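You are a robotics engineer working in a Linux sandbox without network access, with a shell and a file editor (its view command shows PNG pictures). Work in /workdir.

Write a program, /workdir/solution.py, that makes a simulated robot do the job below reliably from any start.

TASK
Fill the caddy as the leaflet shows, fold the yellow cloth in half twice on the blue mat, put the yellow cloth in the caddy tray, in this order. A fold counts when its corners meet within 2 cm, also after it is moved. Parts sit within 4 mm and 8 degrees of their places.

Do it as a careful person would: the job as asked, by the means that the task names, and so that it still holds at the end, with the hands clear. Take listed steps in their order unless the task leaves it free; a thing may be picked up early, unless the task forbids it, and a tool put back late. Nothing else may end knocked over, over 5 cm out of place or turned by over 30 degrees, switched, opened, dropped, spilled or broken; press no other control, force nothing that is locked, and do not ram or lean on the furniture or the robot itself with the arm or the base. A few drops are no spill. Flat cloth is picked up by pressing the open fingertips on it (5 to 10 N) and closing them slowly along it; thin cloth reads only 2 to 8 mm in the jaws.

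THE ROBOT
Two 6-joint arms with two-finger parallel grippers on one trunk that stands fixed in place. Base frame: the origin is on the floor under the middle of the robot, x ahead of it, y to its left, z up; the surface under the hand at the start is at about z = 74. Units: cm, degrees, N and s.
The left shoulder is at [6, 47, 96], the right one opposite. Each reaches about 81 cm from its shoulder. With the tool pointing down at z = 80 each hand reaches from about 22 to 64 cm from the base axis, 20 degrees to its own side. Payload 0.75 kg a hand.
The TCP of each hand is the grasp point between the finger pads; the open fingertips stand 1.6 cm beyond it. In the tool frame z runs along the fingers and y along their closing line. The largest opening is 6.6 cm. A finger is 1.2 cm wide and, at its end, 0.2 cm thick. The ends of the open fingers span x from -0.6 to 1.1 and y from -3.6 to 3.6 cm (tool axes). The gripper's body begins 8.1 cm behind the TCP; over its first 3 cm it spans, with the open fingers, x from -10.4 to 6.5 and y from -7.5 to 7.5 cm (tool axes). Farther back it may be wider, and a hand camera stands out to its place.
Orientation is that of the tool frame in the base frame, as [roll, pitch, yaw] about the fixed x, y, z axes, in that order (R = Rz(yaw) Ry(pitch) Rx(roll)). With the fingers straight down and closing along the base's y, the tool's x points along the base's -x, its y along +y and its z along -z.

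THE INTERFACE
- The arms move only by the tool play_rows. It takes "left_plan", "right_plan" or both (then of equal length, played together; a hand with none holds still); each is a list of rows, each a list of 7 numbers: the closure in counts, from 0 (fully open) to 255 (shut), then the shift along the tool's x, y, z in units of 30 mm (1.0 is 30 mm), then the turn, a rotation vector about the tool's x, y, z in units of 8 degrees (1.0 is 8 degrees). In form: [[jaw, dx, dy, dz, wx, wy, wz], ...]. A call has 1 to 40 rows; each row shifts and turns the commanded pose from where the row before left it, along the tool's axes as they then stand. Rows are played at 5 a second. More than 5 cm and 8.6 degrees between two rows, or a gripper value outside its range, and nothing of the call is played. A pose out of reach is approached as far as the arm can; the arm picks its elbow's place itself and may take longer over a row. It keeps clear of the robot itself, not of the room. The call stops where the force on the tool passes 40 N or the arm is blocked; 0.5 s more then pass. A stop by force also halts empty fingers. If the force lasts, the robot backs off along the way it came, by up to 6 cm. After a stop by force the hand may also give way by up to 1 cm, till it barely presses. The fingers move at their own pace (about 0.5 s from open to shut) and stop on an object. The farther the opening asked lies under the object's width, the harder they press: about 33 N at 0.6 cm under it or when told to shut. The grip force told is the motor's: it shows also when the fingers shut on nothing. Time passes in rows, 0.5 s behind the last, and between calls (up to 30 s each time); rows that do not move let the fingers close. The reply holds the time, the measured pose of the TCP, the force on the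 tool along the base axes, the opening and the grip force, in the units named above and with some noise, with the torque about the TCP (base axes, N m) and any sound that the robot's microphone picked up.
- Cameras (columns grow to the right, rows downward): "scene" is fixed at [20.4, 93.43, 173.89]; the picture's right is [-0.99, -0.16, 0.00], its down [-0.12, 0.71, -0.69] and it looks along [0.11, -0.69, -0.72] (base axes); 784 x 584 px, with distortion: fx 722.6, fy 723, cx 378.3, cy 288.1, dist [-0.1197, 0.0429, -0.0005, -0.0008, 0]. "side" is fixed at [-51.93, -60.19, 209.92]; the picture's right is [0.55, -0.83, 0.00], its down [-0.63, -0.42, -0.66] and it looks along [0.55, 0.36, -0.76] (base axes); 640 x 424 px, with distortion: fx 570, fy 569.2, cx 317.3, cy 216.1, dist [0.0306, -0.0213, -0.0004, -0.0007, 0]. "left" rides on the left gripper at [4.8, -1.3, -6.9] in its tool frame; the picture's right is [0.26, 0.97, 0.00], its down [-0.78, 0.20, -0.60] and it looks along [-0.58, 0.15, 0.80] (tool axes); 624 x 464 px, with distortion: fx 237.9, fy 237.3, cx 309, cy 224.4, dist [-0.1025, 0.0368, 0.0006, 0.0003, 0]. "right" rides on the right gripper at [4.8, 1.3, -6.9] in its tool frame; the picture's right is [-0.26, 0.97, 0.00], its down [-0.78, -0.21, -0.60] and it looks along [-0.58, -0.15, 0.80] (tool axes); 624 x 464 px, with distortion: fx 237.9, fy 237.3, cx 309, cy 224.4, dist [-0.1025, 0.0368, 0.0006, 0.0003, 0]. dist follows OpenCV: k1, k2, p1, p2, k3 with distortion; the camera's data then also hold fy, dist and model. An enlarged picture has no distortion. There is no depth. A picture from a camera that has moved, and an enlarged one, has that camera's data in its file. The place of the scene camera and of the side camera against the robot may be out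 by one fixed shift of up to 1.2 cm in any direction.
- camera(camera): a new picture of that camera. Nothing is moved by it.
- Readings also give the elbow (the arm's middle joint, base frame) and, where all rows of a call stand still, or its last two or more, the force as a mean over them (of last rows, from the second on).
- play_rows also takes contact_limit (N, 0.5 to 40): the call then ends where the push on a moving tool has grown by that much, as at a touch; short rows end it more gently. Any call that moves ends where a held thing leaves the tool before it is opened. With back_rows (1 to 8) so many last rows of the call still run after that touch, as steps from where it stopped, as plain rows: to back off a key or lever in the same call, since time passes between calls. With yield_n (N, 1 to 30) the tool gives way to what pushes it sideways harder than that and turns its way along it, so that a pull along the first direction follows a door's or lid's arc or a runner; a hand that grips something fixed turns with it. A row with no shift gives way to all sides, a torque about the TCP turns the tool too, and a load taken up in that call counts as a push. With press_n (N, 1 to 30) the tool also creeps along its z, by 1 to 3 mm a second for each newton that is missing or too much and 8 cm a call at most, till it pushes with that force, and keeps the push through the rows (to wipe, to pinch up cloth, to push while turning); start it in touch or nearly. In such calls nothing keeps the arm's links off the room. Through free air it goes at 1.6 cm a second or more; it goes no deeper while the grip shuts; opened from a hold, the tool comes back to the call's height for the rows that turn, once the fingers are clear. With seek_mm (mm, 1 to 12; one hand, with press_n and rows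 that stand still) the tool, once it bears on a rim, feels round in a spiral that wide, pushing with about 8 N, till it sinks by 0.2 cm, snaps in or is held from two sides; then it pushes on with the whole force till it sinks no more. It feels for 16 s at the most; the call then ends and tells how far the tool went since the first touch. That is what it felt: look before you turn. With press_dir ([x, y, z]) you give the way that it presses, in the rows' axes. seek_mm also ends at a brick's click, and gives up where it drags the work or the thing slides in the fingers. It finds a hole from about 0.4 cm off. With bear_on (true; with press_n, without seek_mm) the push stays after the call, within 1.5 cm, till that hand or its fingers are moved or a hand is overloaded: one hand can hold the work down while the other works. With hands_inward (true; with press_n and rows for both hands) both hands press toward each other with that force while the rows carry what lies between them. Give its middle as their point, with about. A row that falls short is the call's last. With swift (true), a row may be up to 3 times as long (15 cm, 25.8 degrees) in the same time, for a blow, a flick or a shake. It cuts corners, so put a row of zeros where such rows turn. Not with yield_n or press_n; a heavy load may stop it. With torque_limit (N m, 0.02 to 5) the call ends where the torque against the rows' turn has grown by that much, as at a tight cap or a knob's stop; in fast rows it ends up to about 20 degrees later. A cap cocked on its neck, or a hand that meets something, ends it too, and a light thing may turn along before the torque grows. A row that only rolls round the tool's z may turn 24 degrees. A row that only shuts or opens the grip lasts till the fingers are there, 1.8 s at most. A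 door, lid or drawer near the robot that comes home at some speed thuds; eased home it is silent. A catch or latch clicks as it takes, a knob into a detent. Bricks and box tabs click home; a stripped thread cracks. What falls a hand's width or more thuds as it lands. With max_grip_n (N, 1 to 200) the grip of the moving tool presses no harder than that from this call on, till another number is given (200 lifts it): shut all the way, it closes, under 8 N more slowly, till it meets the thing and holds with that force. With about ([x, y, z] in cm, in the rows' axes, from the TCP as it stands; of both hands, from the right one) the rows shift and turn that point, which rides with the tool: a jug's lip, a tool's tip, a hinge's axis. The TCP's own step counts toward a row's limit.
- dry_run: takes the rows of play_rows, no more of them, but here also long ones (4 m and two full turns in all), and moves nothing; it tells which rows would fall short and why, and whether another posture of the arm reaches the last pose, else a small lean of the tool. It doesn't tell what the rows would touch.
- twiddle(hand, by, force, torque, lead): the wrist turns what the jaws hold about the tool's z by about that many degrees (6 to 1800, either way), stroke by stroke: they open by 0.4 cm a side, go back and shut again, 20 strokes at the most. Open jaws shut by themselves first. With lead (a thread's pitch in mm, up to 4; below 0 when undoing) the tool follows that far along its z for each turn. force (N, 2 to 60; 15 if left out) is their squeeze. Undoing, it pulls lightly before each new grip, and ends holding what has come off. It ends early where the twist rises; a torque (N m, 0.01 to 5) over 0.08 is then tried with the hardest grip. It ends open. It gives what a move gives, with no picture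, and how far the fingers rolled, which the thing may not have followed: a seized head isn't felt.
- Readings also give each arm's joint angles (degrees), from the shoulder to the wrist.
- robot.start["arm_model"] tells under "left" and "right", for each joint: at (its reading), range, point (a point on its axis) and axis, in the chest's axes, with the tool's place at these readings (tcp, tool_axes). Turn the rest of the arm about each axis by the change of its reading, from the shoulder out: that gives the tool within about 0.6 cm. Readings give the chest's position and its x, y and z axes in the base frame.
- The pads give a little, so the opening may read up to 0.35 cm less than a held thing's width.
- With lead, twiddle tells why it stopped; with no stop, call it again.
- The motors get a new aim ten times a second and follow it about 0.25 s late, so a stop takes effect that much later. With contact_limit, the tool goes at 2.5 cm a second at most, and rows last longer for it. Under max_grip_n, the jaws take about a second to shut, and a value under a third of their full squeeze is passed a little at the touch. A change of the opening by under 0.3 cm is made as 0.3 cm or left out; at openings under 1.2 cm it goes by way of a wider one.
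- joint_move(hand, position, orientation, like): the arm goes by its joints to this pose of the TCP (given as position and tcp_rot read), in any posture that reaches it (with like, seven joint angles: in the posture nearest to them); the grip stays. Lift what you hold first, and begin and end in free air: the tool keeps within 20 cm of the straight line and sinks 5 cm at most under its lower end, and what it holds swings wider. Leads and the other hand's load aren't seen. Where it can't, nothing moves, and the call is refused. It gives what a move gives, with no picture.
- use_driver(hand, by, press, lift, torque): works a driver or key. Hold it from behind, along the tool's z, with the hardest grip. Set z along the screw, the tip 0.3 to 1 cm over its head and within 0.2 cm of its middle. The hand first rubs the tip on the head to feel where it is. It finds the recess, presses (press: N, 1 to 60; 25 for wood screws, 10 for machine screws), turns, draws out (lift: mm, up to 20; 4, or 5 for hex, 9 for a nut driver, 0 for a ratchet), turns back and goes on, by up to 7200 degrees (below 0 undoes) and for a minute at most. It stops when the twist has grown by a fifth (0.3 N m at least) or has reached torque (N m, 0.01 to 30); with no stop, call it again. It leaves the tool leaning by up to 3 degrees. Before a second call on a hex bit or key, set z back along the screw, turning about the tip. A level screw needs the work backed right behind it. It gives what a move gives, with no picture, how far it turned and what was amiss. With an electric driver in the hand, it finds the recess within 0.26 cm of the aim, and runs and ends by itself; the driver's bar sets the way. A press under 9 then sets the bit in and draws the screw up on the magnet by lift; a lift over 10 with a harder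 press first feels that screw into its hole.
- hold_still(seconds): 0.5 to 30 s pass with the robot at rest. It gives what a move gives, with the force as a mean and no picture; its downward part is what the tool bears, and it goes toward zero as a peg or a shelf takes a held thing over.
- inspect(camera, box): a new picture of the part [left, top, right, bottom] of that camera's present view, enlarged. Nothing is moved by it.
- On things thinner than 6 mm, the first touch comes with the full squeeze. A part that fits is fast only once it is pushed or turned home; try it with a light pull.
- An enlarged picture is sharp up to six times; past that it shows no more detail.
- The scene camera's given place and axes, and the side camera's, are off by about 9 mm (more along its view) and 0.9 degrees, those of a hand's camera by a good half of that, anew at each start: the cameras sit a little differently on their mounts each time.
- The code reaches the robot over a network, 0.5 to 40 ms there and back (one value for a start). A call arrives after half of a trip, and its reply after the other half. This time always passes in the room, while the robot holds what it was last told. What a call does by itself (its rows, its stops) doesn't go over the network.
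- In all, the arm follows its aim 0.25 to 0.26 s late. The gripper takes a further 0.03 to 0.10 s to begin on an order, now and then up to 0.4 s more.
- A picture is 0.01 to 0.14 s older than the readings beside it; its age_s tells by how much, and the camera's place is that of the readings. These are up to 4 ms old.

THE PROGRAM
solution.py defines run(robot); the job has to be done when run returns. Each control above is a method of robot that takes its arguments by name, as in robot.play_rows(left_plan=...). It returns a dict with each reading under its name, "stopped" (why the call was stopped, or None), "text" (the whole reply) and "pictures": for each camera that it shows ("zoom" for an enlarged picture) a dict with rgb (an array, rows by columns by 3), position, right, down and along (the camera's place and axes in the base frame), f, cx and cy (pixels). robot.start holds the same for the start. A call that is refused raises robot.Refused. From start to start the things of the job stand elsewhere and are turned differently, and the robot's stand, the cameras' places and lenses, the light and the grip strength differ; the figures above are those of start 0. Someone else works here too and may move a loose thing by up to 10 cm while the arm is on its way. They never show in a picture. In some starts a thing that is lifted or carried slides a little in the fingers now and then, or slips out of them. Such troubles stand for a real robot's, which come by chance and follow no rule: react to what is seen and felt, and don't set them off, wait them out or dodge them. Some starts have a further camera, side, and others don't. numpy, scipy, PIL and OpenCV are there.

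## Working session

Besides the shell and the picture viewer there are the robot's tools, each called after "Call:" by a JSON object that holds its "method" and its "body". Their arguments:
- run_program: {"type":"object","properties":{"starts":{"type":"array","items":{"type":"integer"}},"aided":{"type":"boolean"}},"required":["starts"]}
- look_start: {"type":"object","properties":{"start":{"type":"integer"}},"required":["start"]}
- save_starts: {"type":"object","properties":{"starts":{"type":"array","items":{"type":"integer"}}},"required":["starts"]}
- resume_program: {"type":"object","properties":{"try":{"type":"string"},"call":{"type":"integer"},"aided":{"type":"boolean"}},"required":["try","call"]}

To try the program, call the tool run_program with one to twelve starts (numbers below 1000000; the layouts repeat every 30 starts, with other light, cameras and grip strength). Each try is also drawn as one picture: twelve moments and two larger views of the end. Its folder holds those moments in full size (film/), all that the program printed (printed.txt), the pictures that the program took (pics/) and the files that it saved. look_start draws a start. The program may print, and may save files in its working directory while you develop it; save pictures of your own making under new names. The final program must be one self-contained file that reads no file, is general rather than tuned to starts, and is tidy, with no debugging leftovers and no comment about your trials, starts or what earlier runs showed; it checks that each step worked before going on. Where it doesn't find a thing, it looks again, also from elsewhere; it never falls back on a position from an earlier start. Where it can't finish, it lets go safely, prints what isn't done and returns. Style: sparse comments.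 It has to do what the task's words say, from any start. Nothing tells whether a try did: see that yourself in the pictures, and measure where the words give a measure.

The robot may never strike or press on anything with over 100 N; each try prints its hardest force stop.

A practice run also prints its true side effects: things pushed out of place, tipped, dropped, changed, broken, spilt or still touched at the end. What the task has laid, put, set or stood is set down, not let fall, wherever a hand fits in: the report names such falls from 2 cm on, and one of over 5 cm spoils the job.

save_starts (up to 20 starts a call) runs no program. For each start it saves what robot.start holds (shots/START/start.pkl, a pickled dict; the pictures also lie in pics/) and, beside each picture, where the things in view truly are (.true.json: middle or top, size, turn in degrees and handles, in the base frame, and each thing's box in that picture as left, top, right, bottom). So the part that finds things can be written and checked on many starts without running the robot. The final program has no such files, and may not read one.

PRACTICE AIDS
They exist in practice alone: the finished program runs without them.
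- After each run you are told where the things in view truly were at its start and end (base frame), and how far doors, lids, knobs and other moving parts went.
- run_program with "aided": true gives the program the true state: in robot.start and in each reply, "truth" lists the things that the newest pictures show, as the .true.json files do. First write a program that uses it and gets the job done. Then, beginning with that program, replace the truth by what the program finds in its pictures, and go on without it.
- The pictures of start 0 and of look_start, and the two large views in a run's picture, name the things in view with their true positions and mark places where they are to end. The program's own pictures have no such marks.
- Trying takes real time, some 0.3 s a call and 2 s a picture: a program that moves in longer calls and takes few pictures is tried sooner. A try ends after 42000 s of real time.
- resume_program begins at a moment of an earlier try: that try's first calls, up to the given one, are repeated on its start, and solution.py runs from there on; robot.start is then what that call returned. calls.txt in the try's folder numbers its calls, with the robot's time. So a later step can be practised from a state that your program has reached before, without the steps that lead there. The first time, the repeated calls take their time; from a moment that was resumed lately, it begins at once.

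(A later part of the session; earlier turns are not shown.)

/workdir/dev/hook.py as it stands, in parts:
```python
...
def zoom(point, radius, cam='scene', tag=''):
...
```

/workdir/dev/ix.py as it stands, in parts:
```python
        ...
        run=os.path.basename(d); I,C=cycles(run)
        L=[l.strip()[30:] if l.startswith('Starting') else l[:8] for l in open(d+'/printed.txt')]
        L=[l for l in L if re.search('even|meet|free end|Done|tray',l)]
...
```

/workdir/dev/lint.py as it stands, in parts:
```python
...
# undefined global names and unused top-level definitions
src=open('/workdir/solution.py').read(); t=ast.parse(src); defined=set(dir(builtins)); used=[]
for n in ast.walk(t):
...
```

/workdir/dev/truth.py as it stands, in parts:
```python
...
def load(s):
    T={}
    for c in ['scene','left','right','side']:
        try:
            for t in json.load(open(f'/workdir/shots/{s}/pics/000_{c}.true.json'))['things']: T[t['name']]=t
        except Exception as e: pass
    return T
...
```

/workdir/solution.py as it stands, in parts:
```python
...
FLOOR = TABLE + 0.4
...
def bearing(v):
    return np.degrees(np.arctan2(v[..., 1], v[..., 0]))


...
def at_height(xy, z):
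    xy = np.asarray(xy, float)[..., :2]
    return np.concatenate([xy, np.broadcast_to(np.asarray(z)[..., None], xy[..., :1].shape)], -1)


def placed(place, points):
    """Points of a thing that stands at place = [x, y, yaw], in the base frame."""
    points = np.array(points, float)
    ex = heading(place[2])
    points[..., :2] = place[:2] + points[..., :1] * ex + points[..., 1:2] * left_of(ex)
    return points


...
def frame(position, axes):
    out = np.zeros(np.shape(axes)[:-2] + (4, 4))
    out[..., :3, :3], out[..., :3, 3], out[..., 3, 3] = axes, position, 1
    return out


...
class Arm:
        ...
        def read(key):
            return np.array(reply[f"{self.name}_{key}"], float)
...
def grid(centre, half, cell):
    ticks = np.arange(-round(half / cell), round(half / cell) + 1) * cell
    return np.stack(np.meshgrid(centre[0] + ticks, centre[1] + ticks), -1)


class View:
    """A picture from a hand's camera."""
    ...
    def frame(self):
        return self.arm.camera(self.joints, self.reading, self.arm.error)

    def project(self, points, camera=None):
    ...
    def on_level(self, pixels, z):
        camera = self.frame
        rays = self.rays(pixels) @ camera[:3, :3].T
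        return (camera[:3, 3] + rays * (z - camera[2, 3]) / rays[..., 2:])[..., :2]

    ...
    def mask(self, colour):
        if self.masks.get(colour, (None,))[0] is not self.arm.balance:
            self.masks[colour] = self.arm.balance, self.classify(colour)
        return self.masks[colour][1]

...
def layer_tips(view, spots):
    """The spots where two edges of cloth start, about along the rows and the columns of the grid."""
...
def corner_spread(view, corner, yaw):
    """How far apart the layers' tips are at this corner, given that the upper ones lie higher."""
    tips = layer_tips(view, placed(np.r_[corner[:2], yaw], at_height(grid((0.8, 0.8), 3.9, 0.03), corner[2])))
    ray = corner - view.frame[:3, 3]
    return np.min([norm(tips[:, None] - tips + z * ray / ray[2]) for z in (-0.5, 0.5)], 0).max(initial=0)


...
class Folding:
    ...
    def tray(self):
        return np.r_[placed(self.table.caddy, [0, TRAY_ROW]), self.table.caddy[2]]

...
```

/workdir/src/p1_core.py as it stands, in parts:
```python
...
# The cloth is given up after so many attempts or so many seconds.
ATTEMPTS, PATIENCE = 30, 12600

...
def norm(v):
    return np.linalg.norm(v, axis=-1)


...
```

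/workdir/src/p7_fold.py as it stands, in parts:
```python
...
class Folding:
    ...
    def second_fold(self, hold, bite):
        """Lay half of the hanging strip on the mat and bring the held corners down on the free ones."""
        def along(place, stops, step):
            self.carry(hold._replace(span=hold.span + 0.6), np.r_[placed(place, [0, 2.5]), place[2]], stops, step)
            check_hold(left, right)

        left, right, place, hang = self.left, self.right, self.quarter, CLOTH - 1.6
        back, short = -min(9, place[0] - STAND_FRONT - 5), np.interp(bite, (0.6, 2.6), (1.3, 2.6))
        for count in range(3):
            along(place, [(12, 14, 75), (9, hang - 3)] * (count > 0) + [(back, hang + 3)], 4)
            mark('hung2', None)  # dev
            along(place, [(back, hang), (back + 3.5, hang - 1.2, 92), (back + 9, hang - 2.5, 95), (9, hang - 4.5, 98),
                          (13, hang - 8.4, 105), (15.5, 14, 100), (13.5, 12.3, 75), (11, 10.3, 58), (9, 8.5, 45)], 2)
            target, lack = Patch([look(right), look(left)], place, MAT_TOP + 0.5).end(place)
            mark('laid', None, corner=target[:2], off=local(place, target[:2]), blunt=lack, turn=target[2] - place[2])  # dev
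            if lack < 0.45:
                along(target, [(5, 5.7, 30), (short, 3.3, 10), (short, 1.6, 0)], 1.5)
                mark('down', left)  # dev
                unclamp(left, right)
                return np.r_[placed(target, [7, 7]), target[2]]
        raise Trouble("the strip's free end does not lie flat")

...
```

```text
truly, parts that move: white spares box right side turns from 90 (shut) to 0 (open) degrees: 0 at the start, 0 to 0 on the way, 0 at the end; white spares box right lid wing turns from 90 (shut) to 0 (open) degrees: 0 at the start, 0 to 0 on the way, 0 at the end; white spares box right back ear turns from 90 (shut) to 0 (open) degrees: 0 at the start, 0 to 0 on the way, 0 at the end; white spares box inner wall turns from 90 (shut) to 0 (open) degrees: 0 at the start, 0 to 0 on the way, 0 at the end; white spares box back wall turns from 90 (shut) to 0 (open) degrees: -0 at the start, -0 to -0 on the way, -0 at the end; white spares box right front ear turns from 90 (shut) to 0 (open) degrees: -0 at the start, -0 to -0 on the way, -0 at the end; white spares box front wall turns from 90 (shut) to 0 (open) degrees: -0 at the start, -0 to -0 on the way, -0 at the end; white spares box wall top turns from 90 (shut) to 0 (open) degrees: -0 at the start, -0 to -0 on the way, -0 at the end
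An attempt at the cloth did not work: the cloth does not stick out over the stand.
An attempt at the cloth did not work: the cloth does not stick out over the stand.
An attempt at the cloth did not work: the cloth does not stick out over the stand.
An attempt at the cloth did not work: the cloth does not stick out over the stand.
An attempt at the cloth did not work: the hands do not both hold the cloth.
An attempt at the cloth did not work: the cloth does not stick out over the stand.
An attempt at the cloth did not work: its corners have come apart.
An attempt at the cloth did not work: a move was stopped.
An attempt at the cloth did not work: the cloth does not stick out over the stand.
An attempt at the cloth did not work: its corners have come apart.
An attempt at the cloth did not work: a move was stopped.
An attempt at the cloth did not work: its corners do not meet.
Not done: folding the cloth and putting it in the tray (the cloth could not be folded well enough).

start 318: the program ran to its end; ended at 927 s after 557 calls; force stops 0; side effects: none; picture: runs/151_start318/film.png
truly, at the start (base frame, cm): air duster middle [38.6, -27.4, 79.9], turned 79.0 degrees; putty pot middle [32.6, -18.7, 76.8], turned 106.0 degrees; screen spray middle [32.5, -3.1, 79.3], turned 128.0 degrees; swab tube middle [29.2, -9.0, 78.0], turned -101.0 degrees; keyboard brush middle [32.2, -24.0, 77.8], turned 16.0 degrees; yellow cloth middle [40.7, 20.1, 76.3], its own corners [[31.6, 23.2, 74.9], [36.1, 16.8, 74.3], [47.4, 12.9, 74.3], [40.4, 27.5, 74.3]], 21% lying open; blue mat top [43.1, 25.0, 74.2], turned -85.0 degrees; caddy tray top [47.9, -9.7, 74.4], turned -85.0 degrees; caddy middle [50.9, -9.4, 75.5], turned -85.0 degrees
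truly, at the end (base frame, cm): air duster middle [59.9, -1.4, 80.3], turned 66.0 degrees; putty pot middle [60.0, -7.1, 77.2], turned 70.0 degrees; screen spray middle [60.4, -11.6, 79.7], turned 120.0 degrees; swab tube middle [60.6, -16.0, 78.4], turned -90.0 degrees; keyboard brush middle [60.7, -19.9, 78.2], turned 61.0 degrees; yellow cloth middle [46.9, -11.0, 75.0], its own corners [[43.3, -1.4, 75.8], [43.8, -1.4, 74.9], [42.6, -2.3, 74.7], [42.1, -2.8, 74.6]], 25% lying open; blue mat top [43.1, 25.0, 74.2], turned -85.0 degrees; caddy tray top [46.9, -10.8, 74.4], turned -87.0 degrees; fan carton middle [34.9, 58.0, 75.2], turned -78.0 degrees; paste carton middle [46.8, 59.5, 75.1], turned -1.0 degrees; white spares box right front ear middle [29.5, 66.3, 74.1], turned to -0.0 degrees (shut 90.0, open 0.0); white spares box right side middle [39.3, 67.1, 74.1], turned to 0.0 degrees (shut 90.0, open 0.0); white spares box right back ear middle [48.8, 67.9, 74.1], turned to 0.0 degrees (shut 90.0, open 0.0); blue staff t-shirt middle [52.1, -70.2, 76.4], its own corners (two of the hem, then the upper outer ends) [[47.0, -47.8, 74.2], [56.4, -64.4, 74.1], [61.3, -84.2, 74.1], [57.5, -54.0, 74.8]], the middle of its top edge [62.5, -83.1, 74.2], 25% lying open; white spares box front wall middle [28.7, 78.6, 74.1], turned to -0.0 degrees (shut 90.0, open 0.0); white spares box wall top middle [26.2, 78.3, 74.1], turned to -0.0 degrees (shut 90.0, open 0.0)
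truly, parts that move: white spares box right front ear turns from 90 (shut) to 0 (open) degrees: -0 at the start, -0 to -0 on the way, -0 at the end; white spares box right side turns from 90 (shut) to 0 (open) degrees: 0 at the start, 0 to 0 on the way, 0 at the end; white spares box right lid wing turns from 90 (shut) to 0 (open) degrees: 0 at the start, 0 to 0 on the way, 0 at the end; white spares box right back ear turns from 90 (shut) to 0 (open) degrees: 0 at the start, 0 to 0 on the way, 0 at the end; white spares box inner wall turns from 90 (shut) to 0 (open) degrees: 0 at the start, 0 to 0 on the way, 0 at the end; white spares box front wall turns from 90 (shut) to 0 (open) degrees: -0 at the start, -0 to -0 on the way, -0 at the end; white spares box wall top turns from 90 (shut) to 0 (open) degrees: -0 at the start, -0 to -0 on the way, -0 at the end
An attempt at the cloth did not work: the cloth could not be picked up.
Done: the caddy is filled and the folded cloth lies in its tray.

start 320: the program ran to its end; ended at 4461 s after 2355 calls; force stops 0; side effects: none; picture: runs/151_start320/film.png
truly, at the start (base frame, cm): air duster middle [35.7, -24.6, 79.9], turned -168.0 degrees; putty pot middle [32.3, -34.0, 76.8], turned 2.0 degrees; screen spray middle [33.6, -47.2, 79.3], turned -149.0 degrees; swab tube middle [34.5, -18.5, 78.0], turned 20.0 degrees; keyboard brush middle [31.7, -42.0, 77.8], turned -128.0 degrees; yellow cloth middle [49.1, 0.5, 76.3], its own corners [[39.1, -1.0, 74.9], [44.5, -3.0, 74.3], [57.3, -6.6, 74.3], [45.6, 6.9, 75.6]], 22% lying open; blue mat top [46.2, 3.7, 74.2], turned -86.0 degrees; caddy tray top [50.5, -31.1, 74.4], turned -86.0 degrees; caddy middle [53.5, -30.9, 75.5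], turned -86.0 degrees
truly, at the end (base frame, cm): air duster middle [62.3, -22.1, 80.3], turned 149.0 degrees; putty pot middle [62.5, -27.6, 77.2], turned 71.0 degrees; screen spray middle [63.0, -32.3, 79.7], turned -24.0 degrees; swab tube middle [63.3, -36.6, 78.4], turned 66.0 degrees; keyboard brush middle [63.4, -40.5, 78.2], turned -26.0 degrees; yellow cloth middle [49.7, -31.9, 75.1], its own corners [[46.2, -22.5, 74.7], [45.8, -23.2, 74.5], [46.0, -22.8, 76.0], [46.3, -22.5, 75.3]], 24% lying open; blue mat top [46.2, 3.7, 74.2], turned -86.0 degrees; caddy tray top [49.4, -31.6, 74.4], turned -86.0 degrees; white spares box right front ear middle [33.3, 45.1, 74.1], turned to -0.0 degrees (shut 90.0, open 0.0); white spares box inner wall middle [27.8, 57.1, 74.1], turned to 0.0 degrees (shut 90.0, open 0.0); fan carton middle [38.5, 36.8, 75.2], turned -79.0 degrees; white spares box right side middle [43.0, 45.8, 74.1], turned to 0.0 degrees (shut 90.0, open 0.0); white spares box middle [42.2, 58.0, 74.1], turned -86.0 degrees; paste carton middle [50.4, 38.0, 75.1], turned -2.0 degrees; white spares box right back ear middle [52.5, 46.4, 74.1], turned to 0.0 degrees (shut 90.0, open 0.0); white spares box back wall middle [51.8, 58.7, 74.1], turned to -0.0 degrees (shut 90.0, open 0.0)
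truly, parts that move: white spares box right front ear turns from 90 (shut) to 0 (open) degrees: -0 at the start, -0 to -0 on the way, -0 at the end; white spares box right side turns from 90 (shut) to 0 (open) degrees: 0 at the start, 0 to 0 on the way, 0 at the end; white spares box right back ear turns from 90 (shut) to 0 (open) degrees: 0 at the start, 0 to 0 on the way, 0 at the end; white spares box right lid wing turns from 90 (shut) to 0 (open) degrees: 0 at the start, 0 to 0 on the way, 0 at the end; white spares box inner wall turns from 90 (shut) to 0 (open) degrees: 0 at the start, 0 to 0 on the way, 0 at the end; white spares box back wall turns from 90 (shut) to 0 (open) degrees: -0 at the start, -0 to -0 on the way, -0 at the end; white spares box wall top turns from 90 (shut) to 0 (open) degrees: -0 at the start, -0 to -0 on the way, -0 at the end; white spares box front wall turns from 90 (shut) to 0 (open) degrees: -0 at the start, -0 to -0 on the way, -0 at the end
An attempt at the cloth did not work: the second fold is not even.
An attempt at the cloth did not work: the cloth does not hang open.
An attempt at the cloth did not work: its corners do not meet.
An attempt at the cloth did not work: its corners do not meet.
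An attempt at the cloth did not work: the second fold is not even.
An attempt at the cloth did not work: the right hand does not get hold of a corner.
An attempt at the cloth did not work: the cloth does not stick out over the stand.
An attempt at the cloth did not work: the cloth does not stick out over the stand.
Done: the caddy is filled and the folded cloth lies in its tray.

start 323: the program ran to its end; ended at 2864 s after 1519 calls; force stops 0; side effects: none; picture: runs/151_start323/film.png
truly, at the start (base frame, cm): air duster middle [30.3, -11.2, 79.9], turned 129.0 degrees; putty pot middle [30.6, -30.8, 76.8], turned 172.0 degrees; screen spray middle [34.1, -36.9, 79.3], turned -57.0 degrees; swab tube middle [23.8, -13.3, 78.0], turned 5.0 degrees; keyboard brush middle [30.5, -21.3, 77.8], turned 1.0 degrees; yellow cloth middle [45.4, 8.2, 76.4], its own corners [[37.2, 12.5, 77.4], [40.2, 7.2, 74.3], [52.4, -0.6, 74.3], [43.5, 14.7, 74.3]], 20% lying open; blue mat top [39.5, 12.9, 74.2], turned -80.0 degrees; caddy tray top [47.4, -21.2, 74.4], turned -80.0 degrees; caddy middle [50.4, -20.7, 75.5], turned -80.0 degrees
truly, at the end (base frame, cm): air duster middle [59.6, -12.3, 80.3], turned 114.0 degrees; putty pot middle [60.3, -17.7, 77.2], turned -96.0 degrees; screen spray middle [61.1, -22.4, 79.7], turned -5.0 degrees; swab tube middle [61.7, -26.7, 78.4], turned 98.0 degrees; keyboard brush middle [62.1, -30.5, 78.2], turned 48.0 degrees; yellow cloth middle [47.6, -22.6, 75.0], its own corners [[44.2, -12.9, 74.5], [43.3, -13.8, 74.5], [43.8, -14.1, 75.2], [44.1, -13.4, 74.7]], 26% lying open; blue mat top [39.5, 12.9, 74.2], turned -80.0 degrees; caddy tray top [47.5, -22.7, 74.4], turned -82.0 degrees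; fan carton middle [28.3, 45.0, 75.2], turned -73.0 degrees; white spares box right side middle [31.9, 54.4, 74.1], turned to 0.0 degrees (shut 90.0, open 0.0); paste carton middle [40.1, 47.5, 75.1], turned 4.0 degrees; white spares box right front ear middle [22.3, 52.8, 74.1], turned to -0.0 degrees (shut 90.0, open 0.0); white spares box right back ear middle [41.3, 56.1, 74.1], turned to 0.0 degrees (shut 90.0, open 0.0); white spares box middle [29.8, 66.6, 74.1], turned -80.0 degrees; white spares box front wall middle [20.4, 64.9, 74.1], turned to -0.0 degrees (shut 90.0, open 0.0); white spares box wall top middle [17.9, 64.5, 74.1], turned to -0.0 degrees (shut 90.0, open 0.0)
truly, parts that move: white spares box right front ear turns from 90 (shut) to 0 (open) degrees: -0 at the start, -0 to -0 on the way, -0 at the end; white spares box right side turns from 90 (shut) to 0 (open) degrees: 0 at the start, 0 to 0 on the way, 0 at the end; white spares box right lid wing turns from 90 (shut) to 0 (open) degrees: 0 at the start, 0 to 0 on the way, 0 at the end; white spares box right back ear turns from 90 (shut) to 0 (open) degrees: 0 at the start, 0 to 0 on the way, 0 at the end; white spares box front wall turns from 90 (shut) to 0 (open) degrees: -0 at the start, -0 to -0 on the way, -0 at the end; white spares box wall top turns from 90 (shut) to 0 (open) degrees: -0 at the start, -0 to -0 on the way, -0 at the end; white spares box inner wall turns from 90 (shut) to 0 (open) degrees: 0 at the start, 0 to 0 on the way, 0 at the end; white spares box back wall turns from 90 (shut) to 0 (open) degrees: -0 at the start, -0 to -0 on the way, -0 at the end
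An attempt at the cloth did not work: its corners have come apart.
An attempt at the cloth did not work: a move was stopped.
An attempt at the cloth did not work: the cloth does not hang open.
An attempt at the cloth did not work: the second fold is not even.
An attempt at the cloth did not work: the right hand does not get hold of a corner.
Done: the caddy is filled and the folded cloth lies in its tray.

start 325: the program ran to its end; ended at 1055 s after 594 calls; force stops 0; side effects: none; picture: runs/151_start325/film.png
truly, at the start (base frame, cm): air duster middle [30.6, -3.7, 79.9], turned -101.0 degrees; putty pot middle [28.4, -20.5, 76.8], turned 137.0 degrees; screen spray middle [32.1, -10.4, 79.3], turned 51.0 degrees; swab tube middle [29.6, 2.0, 78.0], turned 95.0 degrees; keyboard brush middle [26.2, -9.1, 77.8], turned -59.0 degrees; yellow cloth middle [55.0, 25.1, 76.1], its own corners [[43.8, 27.1, 75.4], [48.0, 23.1, 74.3], [58.9, 15.5, 74.3], [61.8, 37.7, 74.4]], 30% lying open; blue mat top [50.3, 23.5, 74.2], turned -98.0 degrees; caddy tray top [47.4, -11.4, 74.4], turned -98.0 degrees; caddy middle [50.3, -11.8, 75.5], turned -98.0 degrees
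truly, at the end (base frame, cm): air duster middle [61.0, -5.8, 80.3], turned -157.0 degrees; putty pot middle [59.9, -11.2, 77.2], turned 99.0 degrees; screen spray middle [59.2, -16.0, 79.7], turned 107.0 degrees; swab tube middle [58.5, -20.2, 78.4], turned 107.0 degrees; keyboard brush middle [57.7, -23.9, 78.2], turned -108.0 degrees; yellow cloth middle [46.4, -12.2, 74.9], its own corners [[44.9, -2.3, 74.7], [43.9, -2.9, 74.9], [44.6, -2.7, 75.1], [44.9, -2.4, 74.9]], 25% lying open; blue mat top [50.3, 23.5, 74.2], turned -98.0 degrees; caddy tray top [46.2, -12.1, 74.4], turned -100.0 degrees; fan carton middle [49.6, 57.4, 75.2], turned -91.0 degrees; blue staff t-shirt middle [38.0, -71.4, 76.4], its own corners (two of the hem, then the upper outer ends) [[38.0, -48.4, 74.2], [43.5, -66.6, 74.1], [43.9, -87.0, 74.1], [46.9, -56.8, 74.8]], the middle of its top edge [45.3, -86.3, 74.2], 25% lying open; white spares box right front ear middle [46.2, 66.7, 74.1], turned to -0.0 degrees (shut 90.0, open 0.0); white spares box right side middle [55.9, 65.3, 74.1], turned to 0.0 degrees (shut 90.0, open 0.0)
truly, parts that move: white spares box right front ear turns from 90 (shut) to 0 (open) degrees: -0 at the start, -0 to -0 on the way, -0 at the end; white spares box right side turns from 90 (shut) to 0 (open) degrees: 0 at the start, 0 to 0 on the way, 0 at the end; white spares box right back ear turns from 90 (shut) to 0 (open) degrees: 0 at the start, 0 to 0 on the way, 0 at the end; white spares box right lid wing turns from 90 (shut) to 0 (open) degrees: 0 at the start, 0 to 0 on the way, 0 at the end; white spares box inner wall turns from 90 (shut) to 0 (open) degrees: 0 at the start, 0 to 0 on the way, 0 at the end; white spares box wall top turns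 from 90 (shut) to 0 (open) degrees: -0 at the start, -0 to -0 on the way, -0 at the end; white spares box front wall turns from 90 (shut) to 0 (open) degrees: -0 at the start, -0 to -0 on the way, -0 at the end; white spares box back wall turns from 90 (shut) to 0 (open) degrees: -0 at the start, -0 to -0 on the way, -0 at the end
An attempt at the cloth did not work: the cloth does not hang open.
Done: the caddy is filled and the folded cloth lies in its tray.

start 328: the program ran to its end; ended at 5662 s after 2994 calls; force stops 3, the hardest at 55 N; side effects: none; picture: runs/151_start328/film.png
truly, at the start (base frame, cm): air duster middle [40.6, 4.7, 79.9], turned 163.0 degrees; putty pot middle [31.5, -13.9, 76.8], turned 180.0 degrees; screen spray middle [37.8, -17.7, 79.3], turned 122.0 degrees; swab tube middle [35.3, 0.0, 78.0], turned -108.0 degrees; keyboard brush middle [40.1, -6.1, 77.8], turned -96.0 degrees; yellow cloth middle [61.1, 35.5, 76.1], its own corners [[50.3, 36.9, 75.3], [54.7, 33.1, 74.3], [67.8, 27.2, 74.3], [67.8, 46.5, 77.9]], 28% lying open; blue mat top [59.4, 29.1, 74.2], turned -101.0 degrees; caddy tray top [54.7, -5.7, 74.4], turned -101.0 degrees; caddy middle [57.6, -6.2, 75.5], turned -101.0 degrees
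truly, at the end (base frame, cm): air duster middle [69.5, -2.3, 80.3], turned 68.0 degrees; putty pot middle [68.4, -7.6, 77.2], turned -93.0 degrees; screen spray middle [67.3, -12.3, 79.7], turned 108.0 degrees; swab tube middle [66.3, -16.5, 78.4], turned -123.0 degrees; keyboard brush middle [65.4, -20.2, 78.2], turned -33.0 degrees; yellow cloth middle [47.8, 14.3, 74.6], its own corners [[39.6, 9.2, 75.7], [41.8, 9.5, 74.1], [39.6, 8.4, 74.1], [39.4, 9.1, 74.1]], 25% lying open; blue mat top [59.4, 29.1, 74.2], turned -101.0 degrees; caddy tray top [54.6, -7.6, 74.4], turned -103.0 degrees; blue staff t-shirt middle [42.4, -65.1, 76.4], its own corners (two of the hem, then the upper outer ends) [[43.5, -42.1, 74.2], [48.1, -60.6, 74.1], [47.4, -81.0, 74.1], [52.0, -51.0, 74.8]], the middle of its top edge [48.9, -80.3, 74.2], 25% lying open
truly, parts that move: white spares box right front ear turns from 90 (shut) to 0 (open) degrees: -0 at the start, -0 to -0 on the way, -0 at the end; white spares box right side turns from 90 (shut) to 0 (open) degrees: 0 at the start, 0 to 0 on the way, 0 at the end; white spares box right back ear turns from 90 (shut) to 0 (open) degrees: 0 at the start, 0 to 0 on the way, 0 at the end; white spares box right lid wing turns from 90 (shut) to 0 (open) degrees: 0 at the start, 0 to 0 on the way, 0 at the end; white spares box inner wall turns from 90 (shut) to 0 (open) degrees: 0 at the start, 0 to 0 on the way, 0 at the end; white spares box wall top turns from 90 (shut) to 0 (open) degrees: -0 at the start, -0 to -0 on the way, -0 at the end; white spares box front wall turns from 90 (shut) to 0 (open) degrees: -0 at the start, -0 to -0 on the way, -0 at the end; white spares box back wall turns from 90 (shut) to 0 (open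) degrees: -0 at the start, -0 to -0 on the way, -0 at the end
An attempt at the cloth did not work: a hand does not get hold of the cloth.
An attempt at the cloth did not work: a hand does not get hold of the cloth.
An attempt at the cloth did not work: a hand does not get hold of the cloth.
An attempt at the cloth did not work: the cloth does not hang open.
An attempt at the cloth did not work: the right hand does not hold the cloth.
An attempt at the cloth did not work: its corners have come apart.
An attempt at the cloth did not work: the cloth does not hang open.
An attempt at the cloth did not work: the left hand does not get hold of a corner.
An attempt at the cloth did not work: its corners have come apart.
An attempt at the cloth did not work: the cloth could not be picked up.
An attempt at the cloth did not work: its corners do not meet.
Not done: folding the cloth and putting it in the tray (the cloth could not be folded well enough).
```

```bash
cd /workdir; ls runs/151_start300/pics | head -4; cat $(ls runs/151_start300/pics/*.json | tail -1) | cut -c1-500; sed -n 1,115p src/p2_view.py
```

```text
000_left.json
000_left.png
000_right.json
000_right.png
{"position": [39.45, -24.43, 105.37], "right": [-0.41, 0.9121, 0.0096], "down": [0.6519, 0.2856, 0.7025], "along": [0.6379, 0.2942, -0.7117], "f": 237.9, "cx": 309.0, "cy": 224.4, "fy": 237.3, "dist": [-0.1025, 0.0368, 0.0006, 0.0003, 0], "model": "radial", "age_s": 0.028}

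# ---------------------------------------------------------------- pictures

def sample(image, pixels):
    flat = np.asarray(pixels, np.float32).reshape(-1, 2)
    padded = np.resize(flat, (len(flat) // 1024 + 1, 1024, 2))
    values = cv2.remap(np.asarray(image, np.float32), padded, None, cv2.INTER_LINEAR)
    values = values.reshape((-1,) + image.shape[2:])[:len(flat)]
    return values.reshape(np.shape(pixels)[:-1] + image.shape[2:])


def disc(radius):
    y, x = np.mgrid[-int(radius):int(radius) + 1, -int(radius):int(radius) + 1]
    return (np.hypot(x, y) <= radius).astype(np.uint8)


def grid(centre, half, cell):
    ticks = np.arange(-round(half / cell), round(half / cell) + 1) * cell
    return np.stack(np.meshgrid(centre[0] + ticks, centre[1] + ticks), -1)


class View:
    """A picture from a hand's camera."""

    def __init__(self, arm, picture):
        self.arm, self.joints = arm, arm.joints
        axes = Rotation.from_matrix(np.transpose([picture[k] for k in ("right", "down", "along")]))
        self.reading = frame(picture["position"], axes.as_matrix())
        self.focal = np.array([picture["f"], picture.get("fy", picture["f"])])
        self.centre = np.array([picture["cx"], picture["cy"]])
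        self.dist = np.array(picture.get("dist", np.zeros(5)), float)
        self.raw = cv2.GaussianBlur(np.asarray(picture["rgb"], np.float32), (0, 0), 0.7)
        self.size = np.array(self.raw.shape[1::-1])
        self.masks = {}

    @property
    def rgb(self):
        return self.raw * self.arm.balance

    @property
    def frame(self):
        return self.arm.camera(self.joints, self.reading, self.arm.error)

    def project(self, points, camera=None):
        camera = self.frame if camera is None else camera
        local = (points - camera[:3, 3]) @ camera[:3, :3]
        x, y = np.moveaxis(np.clip(local[..., :2] / np.maximum(local[..., 2:], 0.01), -4, 4), -1, 0)
        k1, k2, p1, p2 = self.dist[:4]
        r = x * x + y * y
        gain = 1 + k1 * r + k2 * r * r + 2 * (p1 * y + p2 * x)
        return np.stack([x * gain + p2 * r, y * gain + p1 * r], -1) * self.focal + self.centre

    def rays(self, pixels):
        """Undistorted directions in the camera's axes, with z = 1."""
        seen = (np.asarray(pixels, float) - self.centre) / self.focal
        rays = at_height(seen, 1.0)
        for _ in range(12):
            rays[..., :2] += 0.8 * (seen - (self.project(rays, np.eye(4)) - self.centre) / self.focal)
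        return rays

    def on_level(self, pixels, z):
        camera = self.frame
        rays = self.rays(pixels) @ camera[:3, :3].T
        return (camera[:3, 3] + rays * (z - camera[2, 3]) / rays[..., 2:])[..., :2]

    def shows(self, pixels, margin=2):
        return ((pixels >= margin) & (pixels <= self.size - 1 - margin)).all(-1)

    def mask(self, colour):
        if self.masks.get(colour, (None,))[0] is not self.arm.balance:
            self.masks[colour] = self.arm.balance, self.classify(colour)
        return self.masks[colour][1]

    def classify(self, colour):
        r, g, b = np.moveaxis(np.log(self.rgb + 8), -1, 0)
        red, blue, light = r - g, b - g, self.rgb.max(-1)
        grey = (np.abs(red - 0.08) < 0.25) & (np.abs(blue + 0.03) < 0.27)
        return {
            "blue": lambda: (blue - red > 0.4) & (red < -0.15) & (blue > 0.12),
            "wood": lambda: (red + 0.45 * blue > 0.08) & (red < 0.6) & (blue < -0.1),
            "straw": lambda: (red + 0.42 * blue < 0.06) & (np.abs(red - 0.25) < 0.25) & (blue < -0.24),
            "yellow": lambda: self.mask("straw") & ((light > 150) | (blue < -0.6)),
            "red": lambda: (red > 0.6) & (blue > -0.35),
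            "green": lambda: (red < -0.12) & (blue < -0.3),
            "teal": lambda: (red < -0.35) & (np.abs(blue) < 0.25),
            "orange": lambda: (red > 0.42) & (blue < -0.48),
            "brown": lambda: (np.abs(red - 0.17) < 0.07) & (np.abs(blue + 0.16) < 0.09) & (light < 95),
            "white": lambda: grey & (light > 150),
            "dark": lambda: grey & (light < 125),
        }[colour]()

    def tint(self, colour):
        return self.rgb @ np.float32({
            "red": (1, -0.5, -0.5), "green": (-0.6, 1.3, -0.7), "teal": (-1, 0.5, 0.5),
            "white": (0.2, 0.2, 0.2), "orange": (0.8, 0, -0.8)}[colour])


def look(arm):
    return View(arm, arm.robot.camera(camera=arm.name)["pictures"][arm.name])


def magnify(view, point, radius):
    """An enlarged picture of what lies within the radius of the point."""
    half = radius * view.focal[0] / norm(point - view.frame[:3, 3])
    centre = np.clip(view.project(point), half, view.size - half)
    box = [int(edge) for edge in (*(centre - half), *(centre + half))]
    return View(view.arm, view.arm.robot.inspect(camera=view.arm.name, box=box)["pictures"]["zoom"])


def facing(point, distance, spin, lean=(0, 0)):
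    """The pose from which the hand's camera sees the point clear of the fingers."""
    tool = pose(point, point[2], spin, lean)
    tool[:3] -= pose_frame(tool)[:3, :3] @ [4.8 - 0.2 * distance, 0, distance - 6.9]
    return tool
```

```bash
cd /workdir; cat > dev/h1.py <<'E'
import glob,json,sys
exec(open('/workdir/solution.py').read())
class A:
    balance=np.ones(3,np.float32); joints=None
    def camera(s,j,r,e): return r
    error=None
rows=[]
for d in sorted(glob.glob('/workdir/runs/151_*')):
    Z=sorted(glob.glob(d+'/pics/*zoom.png'),key=lambda f:int(f.split('/')[-1].split('_')[0])); Z=[f for f in Z if int(f.split('/')[-1].split('_')[0])>30]
    V=[]
    for f in Z:
        p=json.load(open(f[:-3]+'json')); p['rgb']=cv2.imread(f)[...,::-1]; V.append((f,p))
    for k in range(0,len(V)-2,3):
        T=V[k:k+3]; vs=[View(A(),p) for f,p in T]
        if vs[1].mask('blue').mean()>.2 and vs[0].mask('blue').mean()>.2 and vs[2].mask('blue').mean()>.2: continue
        ims=[cv2.resize(p['rgb'][...,::-1],(200,200),interpolation=cv2.INTER_AREA) for f,p in T[1:2]]
        im=np.ascontiguousarray(np.hstack(ims)); tag=d[-3:]+' '+T[0][0].split('/')[-1].split('_')[0]+(' OK' if k+3>=len(V) and 'Done:' in open(d+'/printed.txt').read() else '')
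        c=np.mean([at_height(v.on_level(v.size/2,FLOOR+.5),FLOOR+.5) for v in vs],0); sp=[]
        for v,w in zip(vs,(10,45,80)):
            c=at_height(v.on_level(v.size/2,FLOOR+.5),FLOOR+.5); yaw=bearing(c-v.frame[:3,3])-w
            sp.append(corner_spread(v,c,yaw))
            if w==45:
                for t in layer_tips(v,placed(np.r_[c[:2],yaw],at_height(grid((.8,.8),3.9,.03),c[2]))): cv2.circle(im,tuple(int(x) for x in v.project(t)*200/v.size),3,(0,0,255),1)
        cv2.putText(im,tag,(3,14),0,.5,(255,255,255),1); cv2.putText(im,' '.join('%.1f'%s for s in sp),(3,195),0,.5,(255,255,255),1); rows.append(im)
rows+=[rows[0]*0]*(-len(rows)%6); cv2.imwrite('/tmp/tray.png',np.vstack([np.hstack(rows[i:i+6]) for i in range(0,len(rows),6)])); print(len(rows))
E
time timeout 100 python3 dev/h1.py
```

```text
42
real	0m44.894s
user	0m42.888s
sys	0m0.922s
```

View /tmp/tray.png

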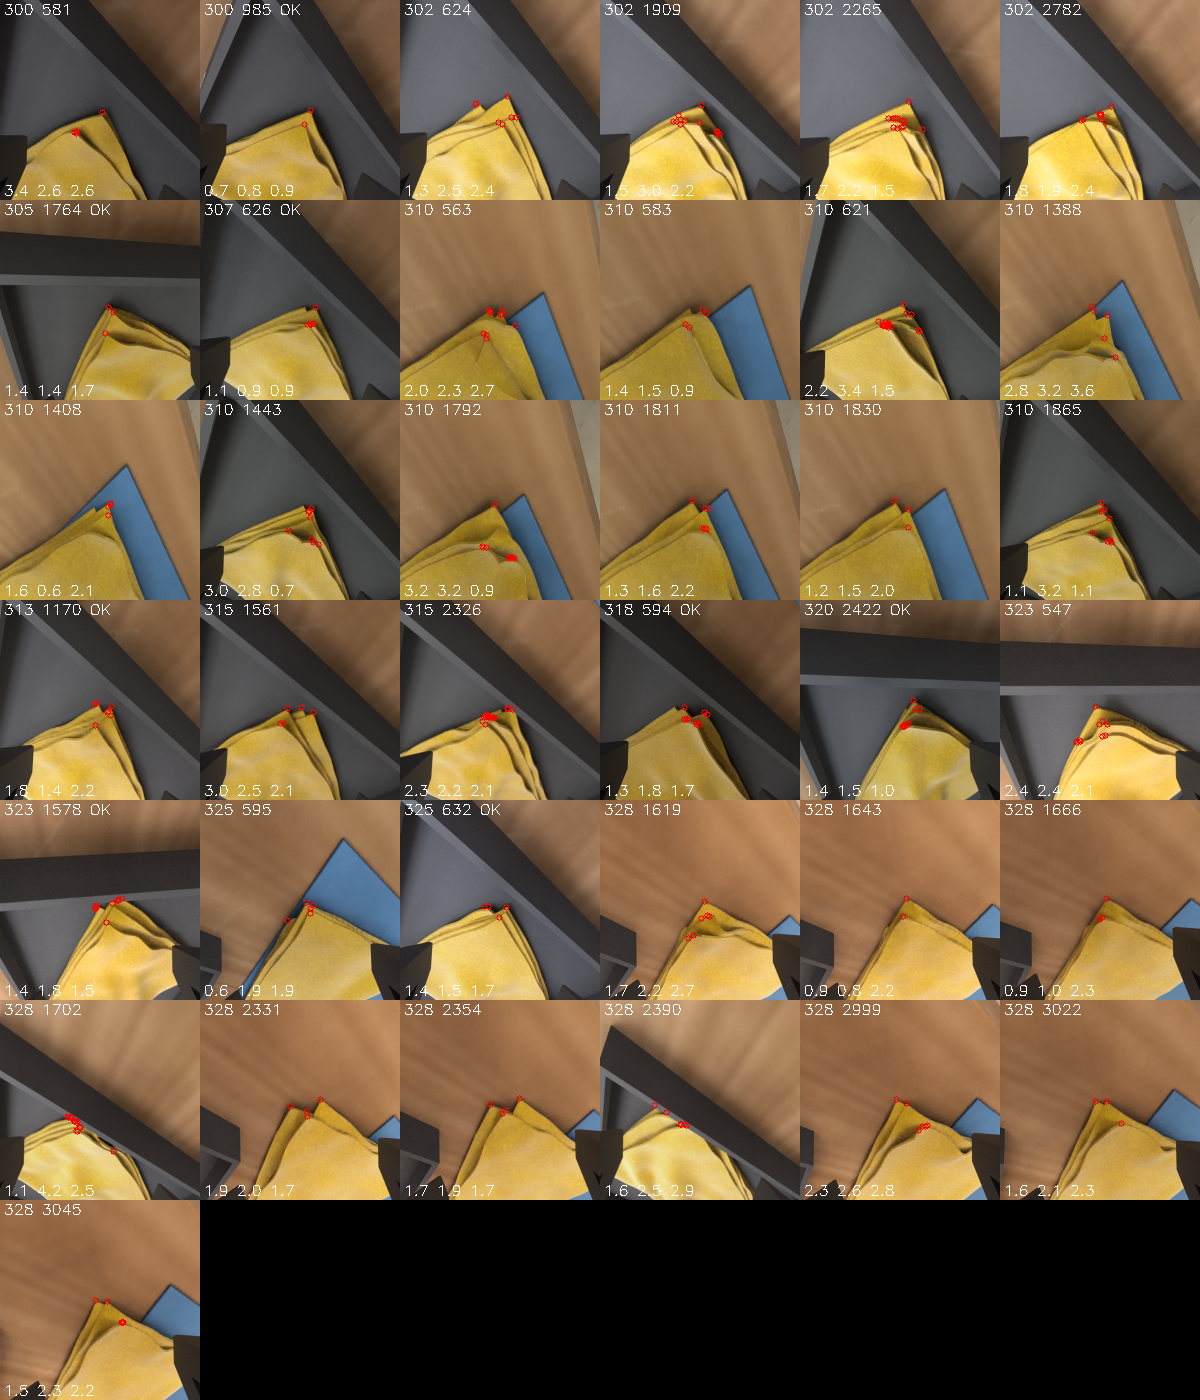

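```bash
cd /workdir; sed -i 's/ATTEMPTS, PATIENCE = 30, 12600/ATTEMPTS, PATIENCE = 30, 36000/' src/p1_core.py; sed -i 's/np.interp(bite, (0.6, 2.6), (1.3, 2.6))/np.interp(bite, (0.6, 2.6), (1.3, 2.3))/' src/p7_fold.py; dev/mf.sh >/dev/null; timeout 60 python3 dev/fake.py 16 | cut -c1-200; dev/mf.sh final; diff runs/151_start300/solution.py solution.py; grep -c "open(\|# dev\|truth\|pickle" solution.py; grep -n "open(" solution.py; python3 -c "
import runpy; print(callable(runpy.run_path('solution.py')['run']))
import numpy as np
C={300:[[43.4,-9.0,74.7],[43.4,-9.8,74.9],[43.0,-10.1,74.5],[43.2,-10.2,74.6]],305:[[50.1,-10.0,74.7],[50.3,-11.2,75.3],[50.4,-9.9,75.1],[50.2,-9.9,74.9]],307:[[46.8,-8.6,75.4],[47.1,-8.3,75.4],[46.9,-8.1,74.6],[46.4,-8.7,74.6]],313:[[42.8,-12.7,75.5],[42.6,-12.4,74.5],[43.2,-11.8,74.6],[43.3,-12.0,74.8]],318:[[43.3,-1.4,75.8],[43.8,-1.4,74.9],[42.6,-2.3,74.7],[42.1,-2.8,74.6]],320:[[46.2,-22.5,74.7],[45.8,-23.2,74.5],[46.0,-22.8,76.0],[46.3,-22.5,75.3]],323:[[44.2,-12.9,74.5],[43.3,-13.8,74.5],[43.8,-14.1,75.2],[44.1,-13.4,74.7]],325:[[44.9,-2.3,74.7],[43.9,-2.9,74.9],[44.6,-2.7,75.1],[44.9,-2.4,74.9]]}
print({k:round(float(np.linalg.norm(np.array(c)[:,None]-c,axis=-1).max()),2) for k,c in C.items()})"; ls runs/151_start307 | head -20; grep -v "play_rows$\|camera$\|inspect$" runs/151_start307/calls.txt | head -5
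```

```text
16 32,3,-9/-2 33,6,-21/-2 >40,10,242(-25,-14) 
undefined set()
unused ['run']
2262 solution.py
29c29
< ATTEMPTS, PATIENCE = 30, 12600
---
> ATTEMPTS, PATIENCE = 30, 36000
2117c2117
<         back, short = -min(9, place[0] - STAND_FRONT - 5), np.interp(bite, (0.6, 2.6), (1.3, 2.6))
---
>         back, short = -min(9, place[0] - STAND_FRONT - 5), np.interp(bite, (0.6, 2.6), (1.3, 2.3))
0
True
{300: 1.22, 305: 1.36, 307: 1.14, 313: 1.33, 318: 2.22, 320: 1.57, 323: 1.45, 325: 1.18}
calls.txt
film
film.png
pics
printed.txt
solution.py
```

View /workdir/runs/151_start307/film.png

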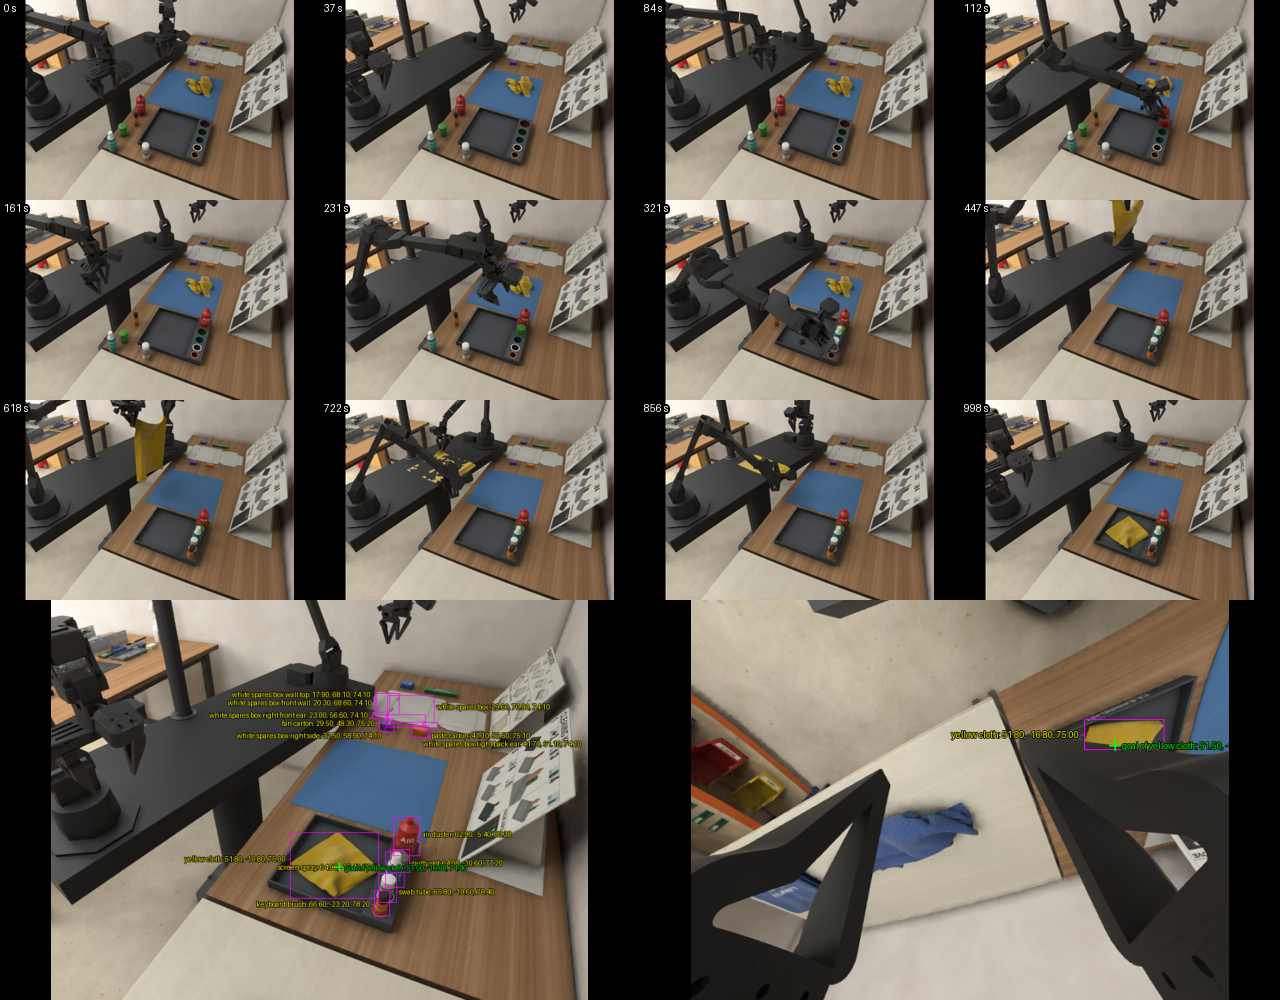

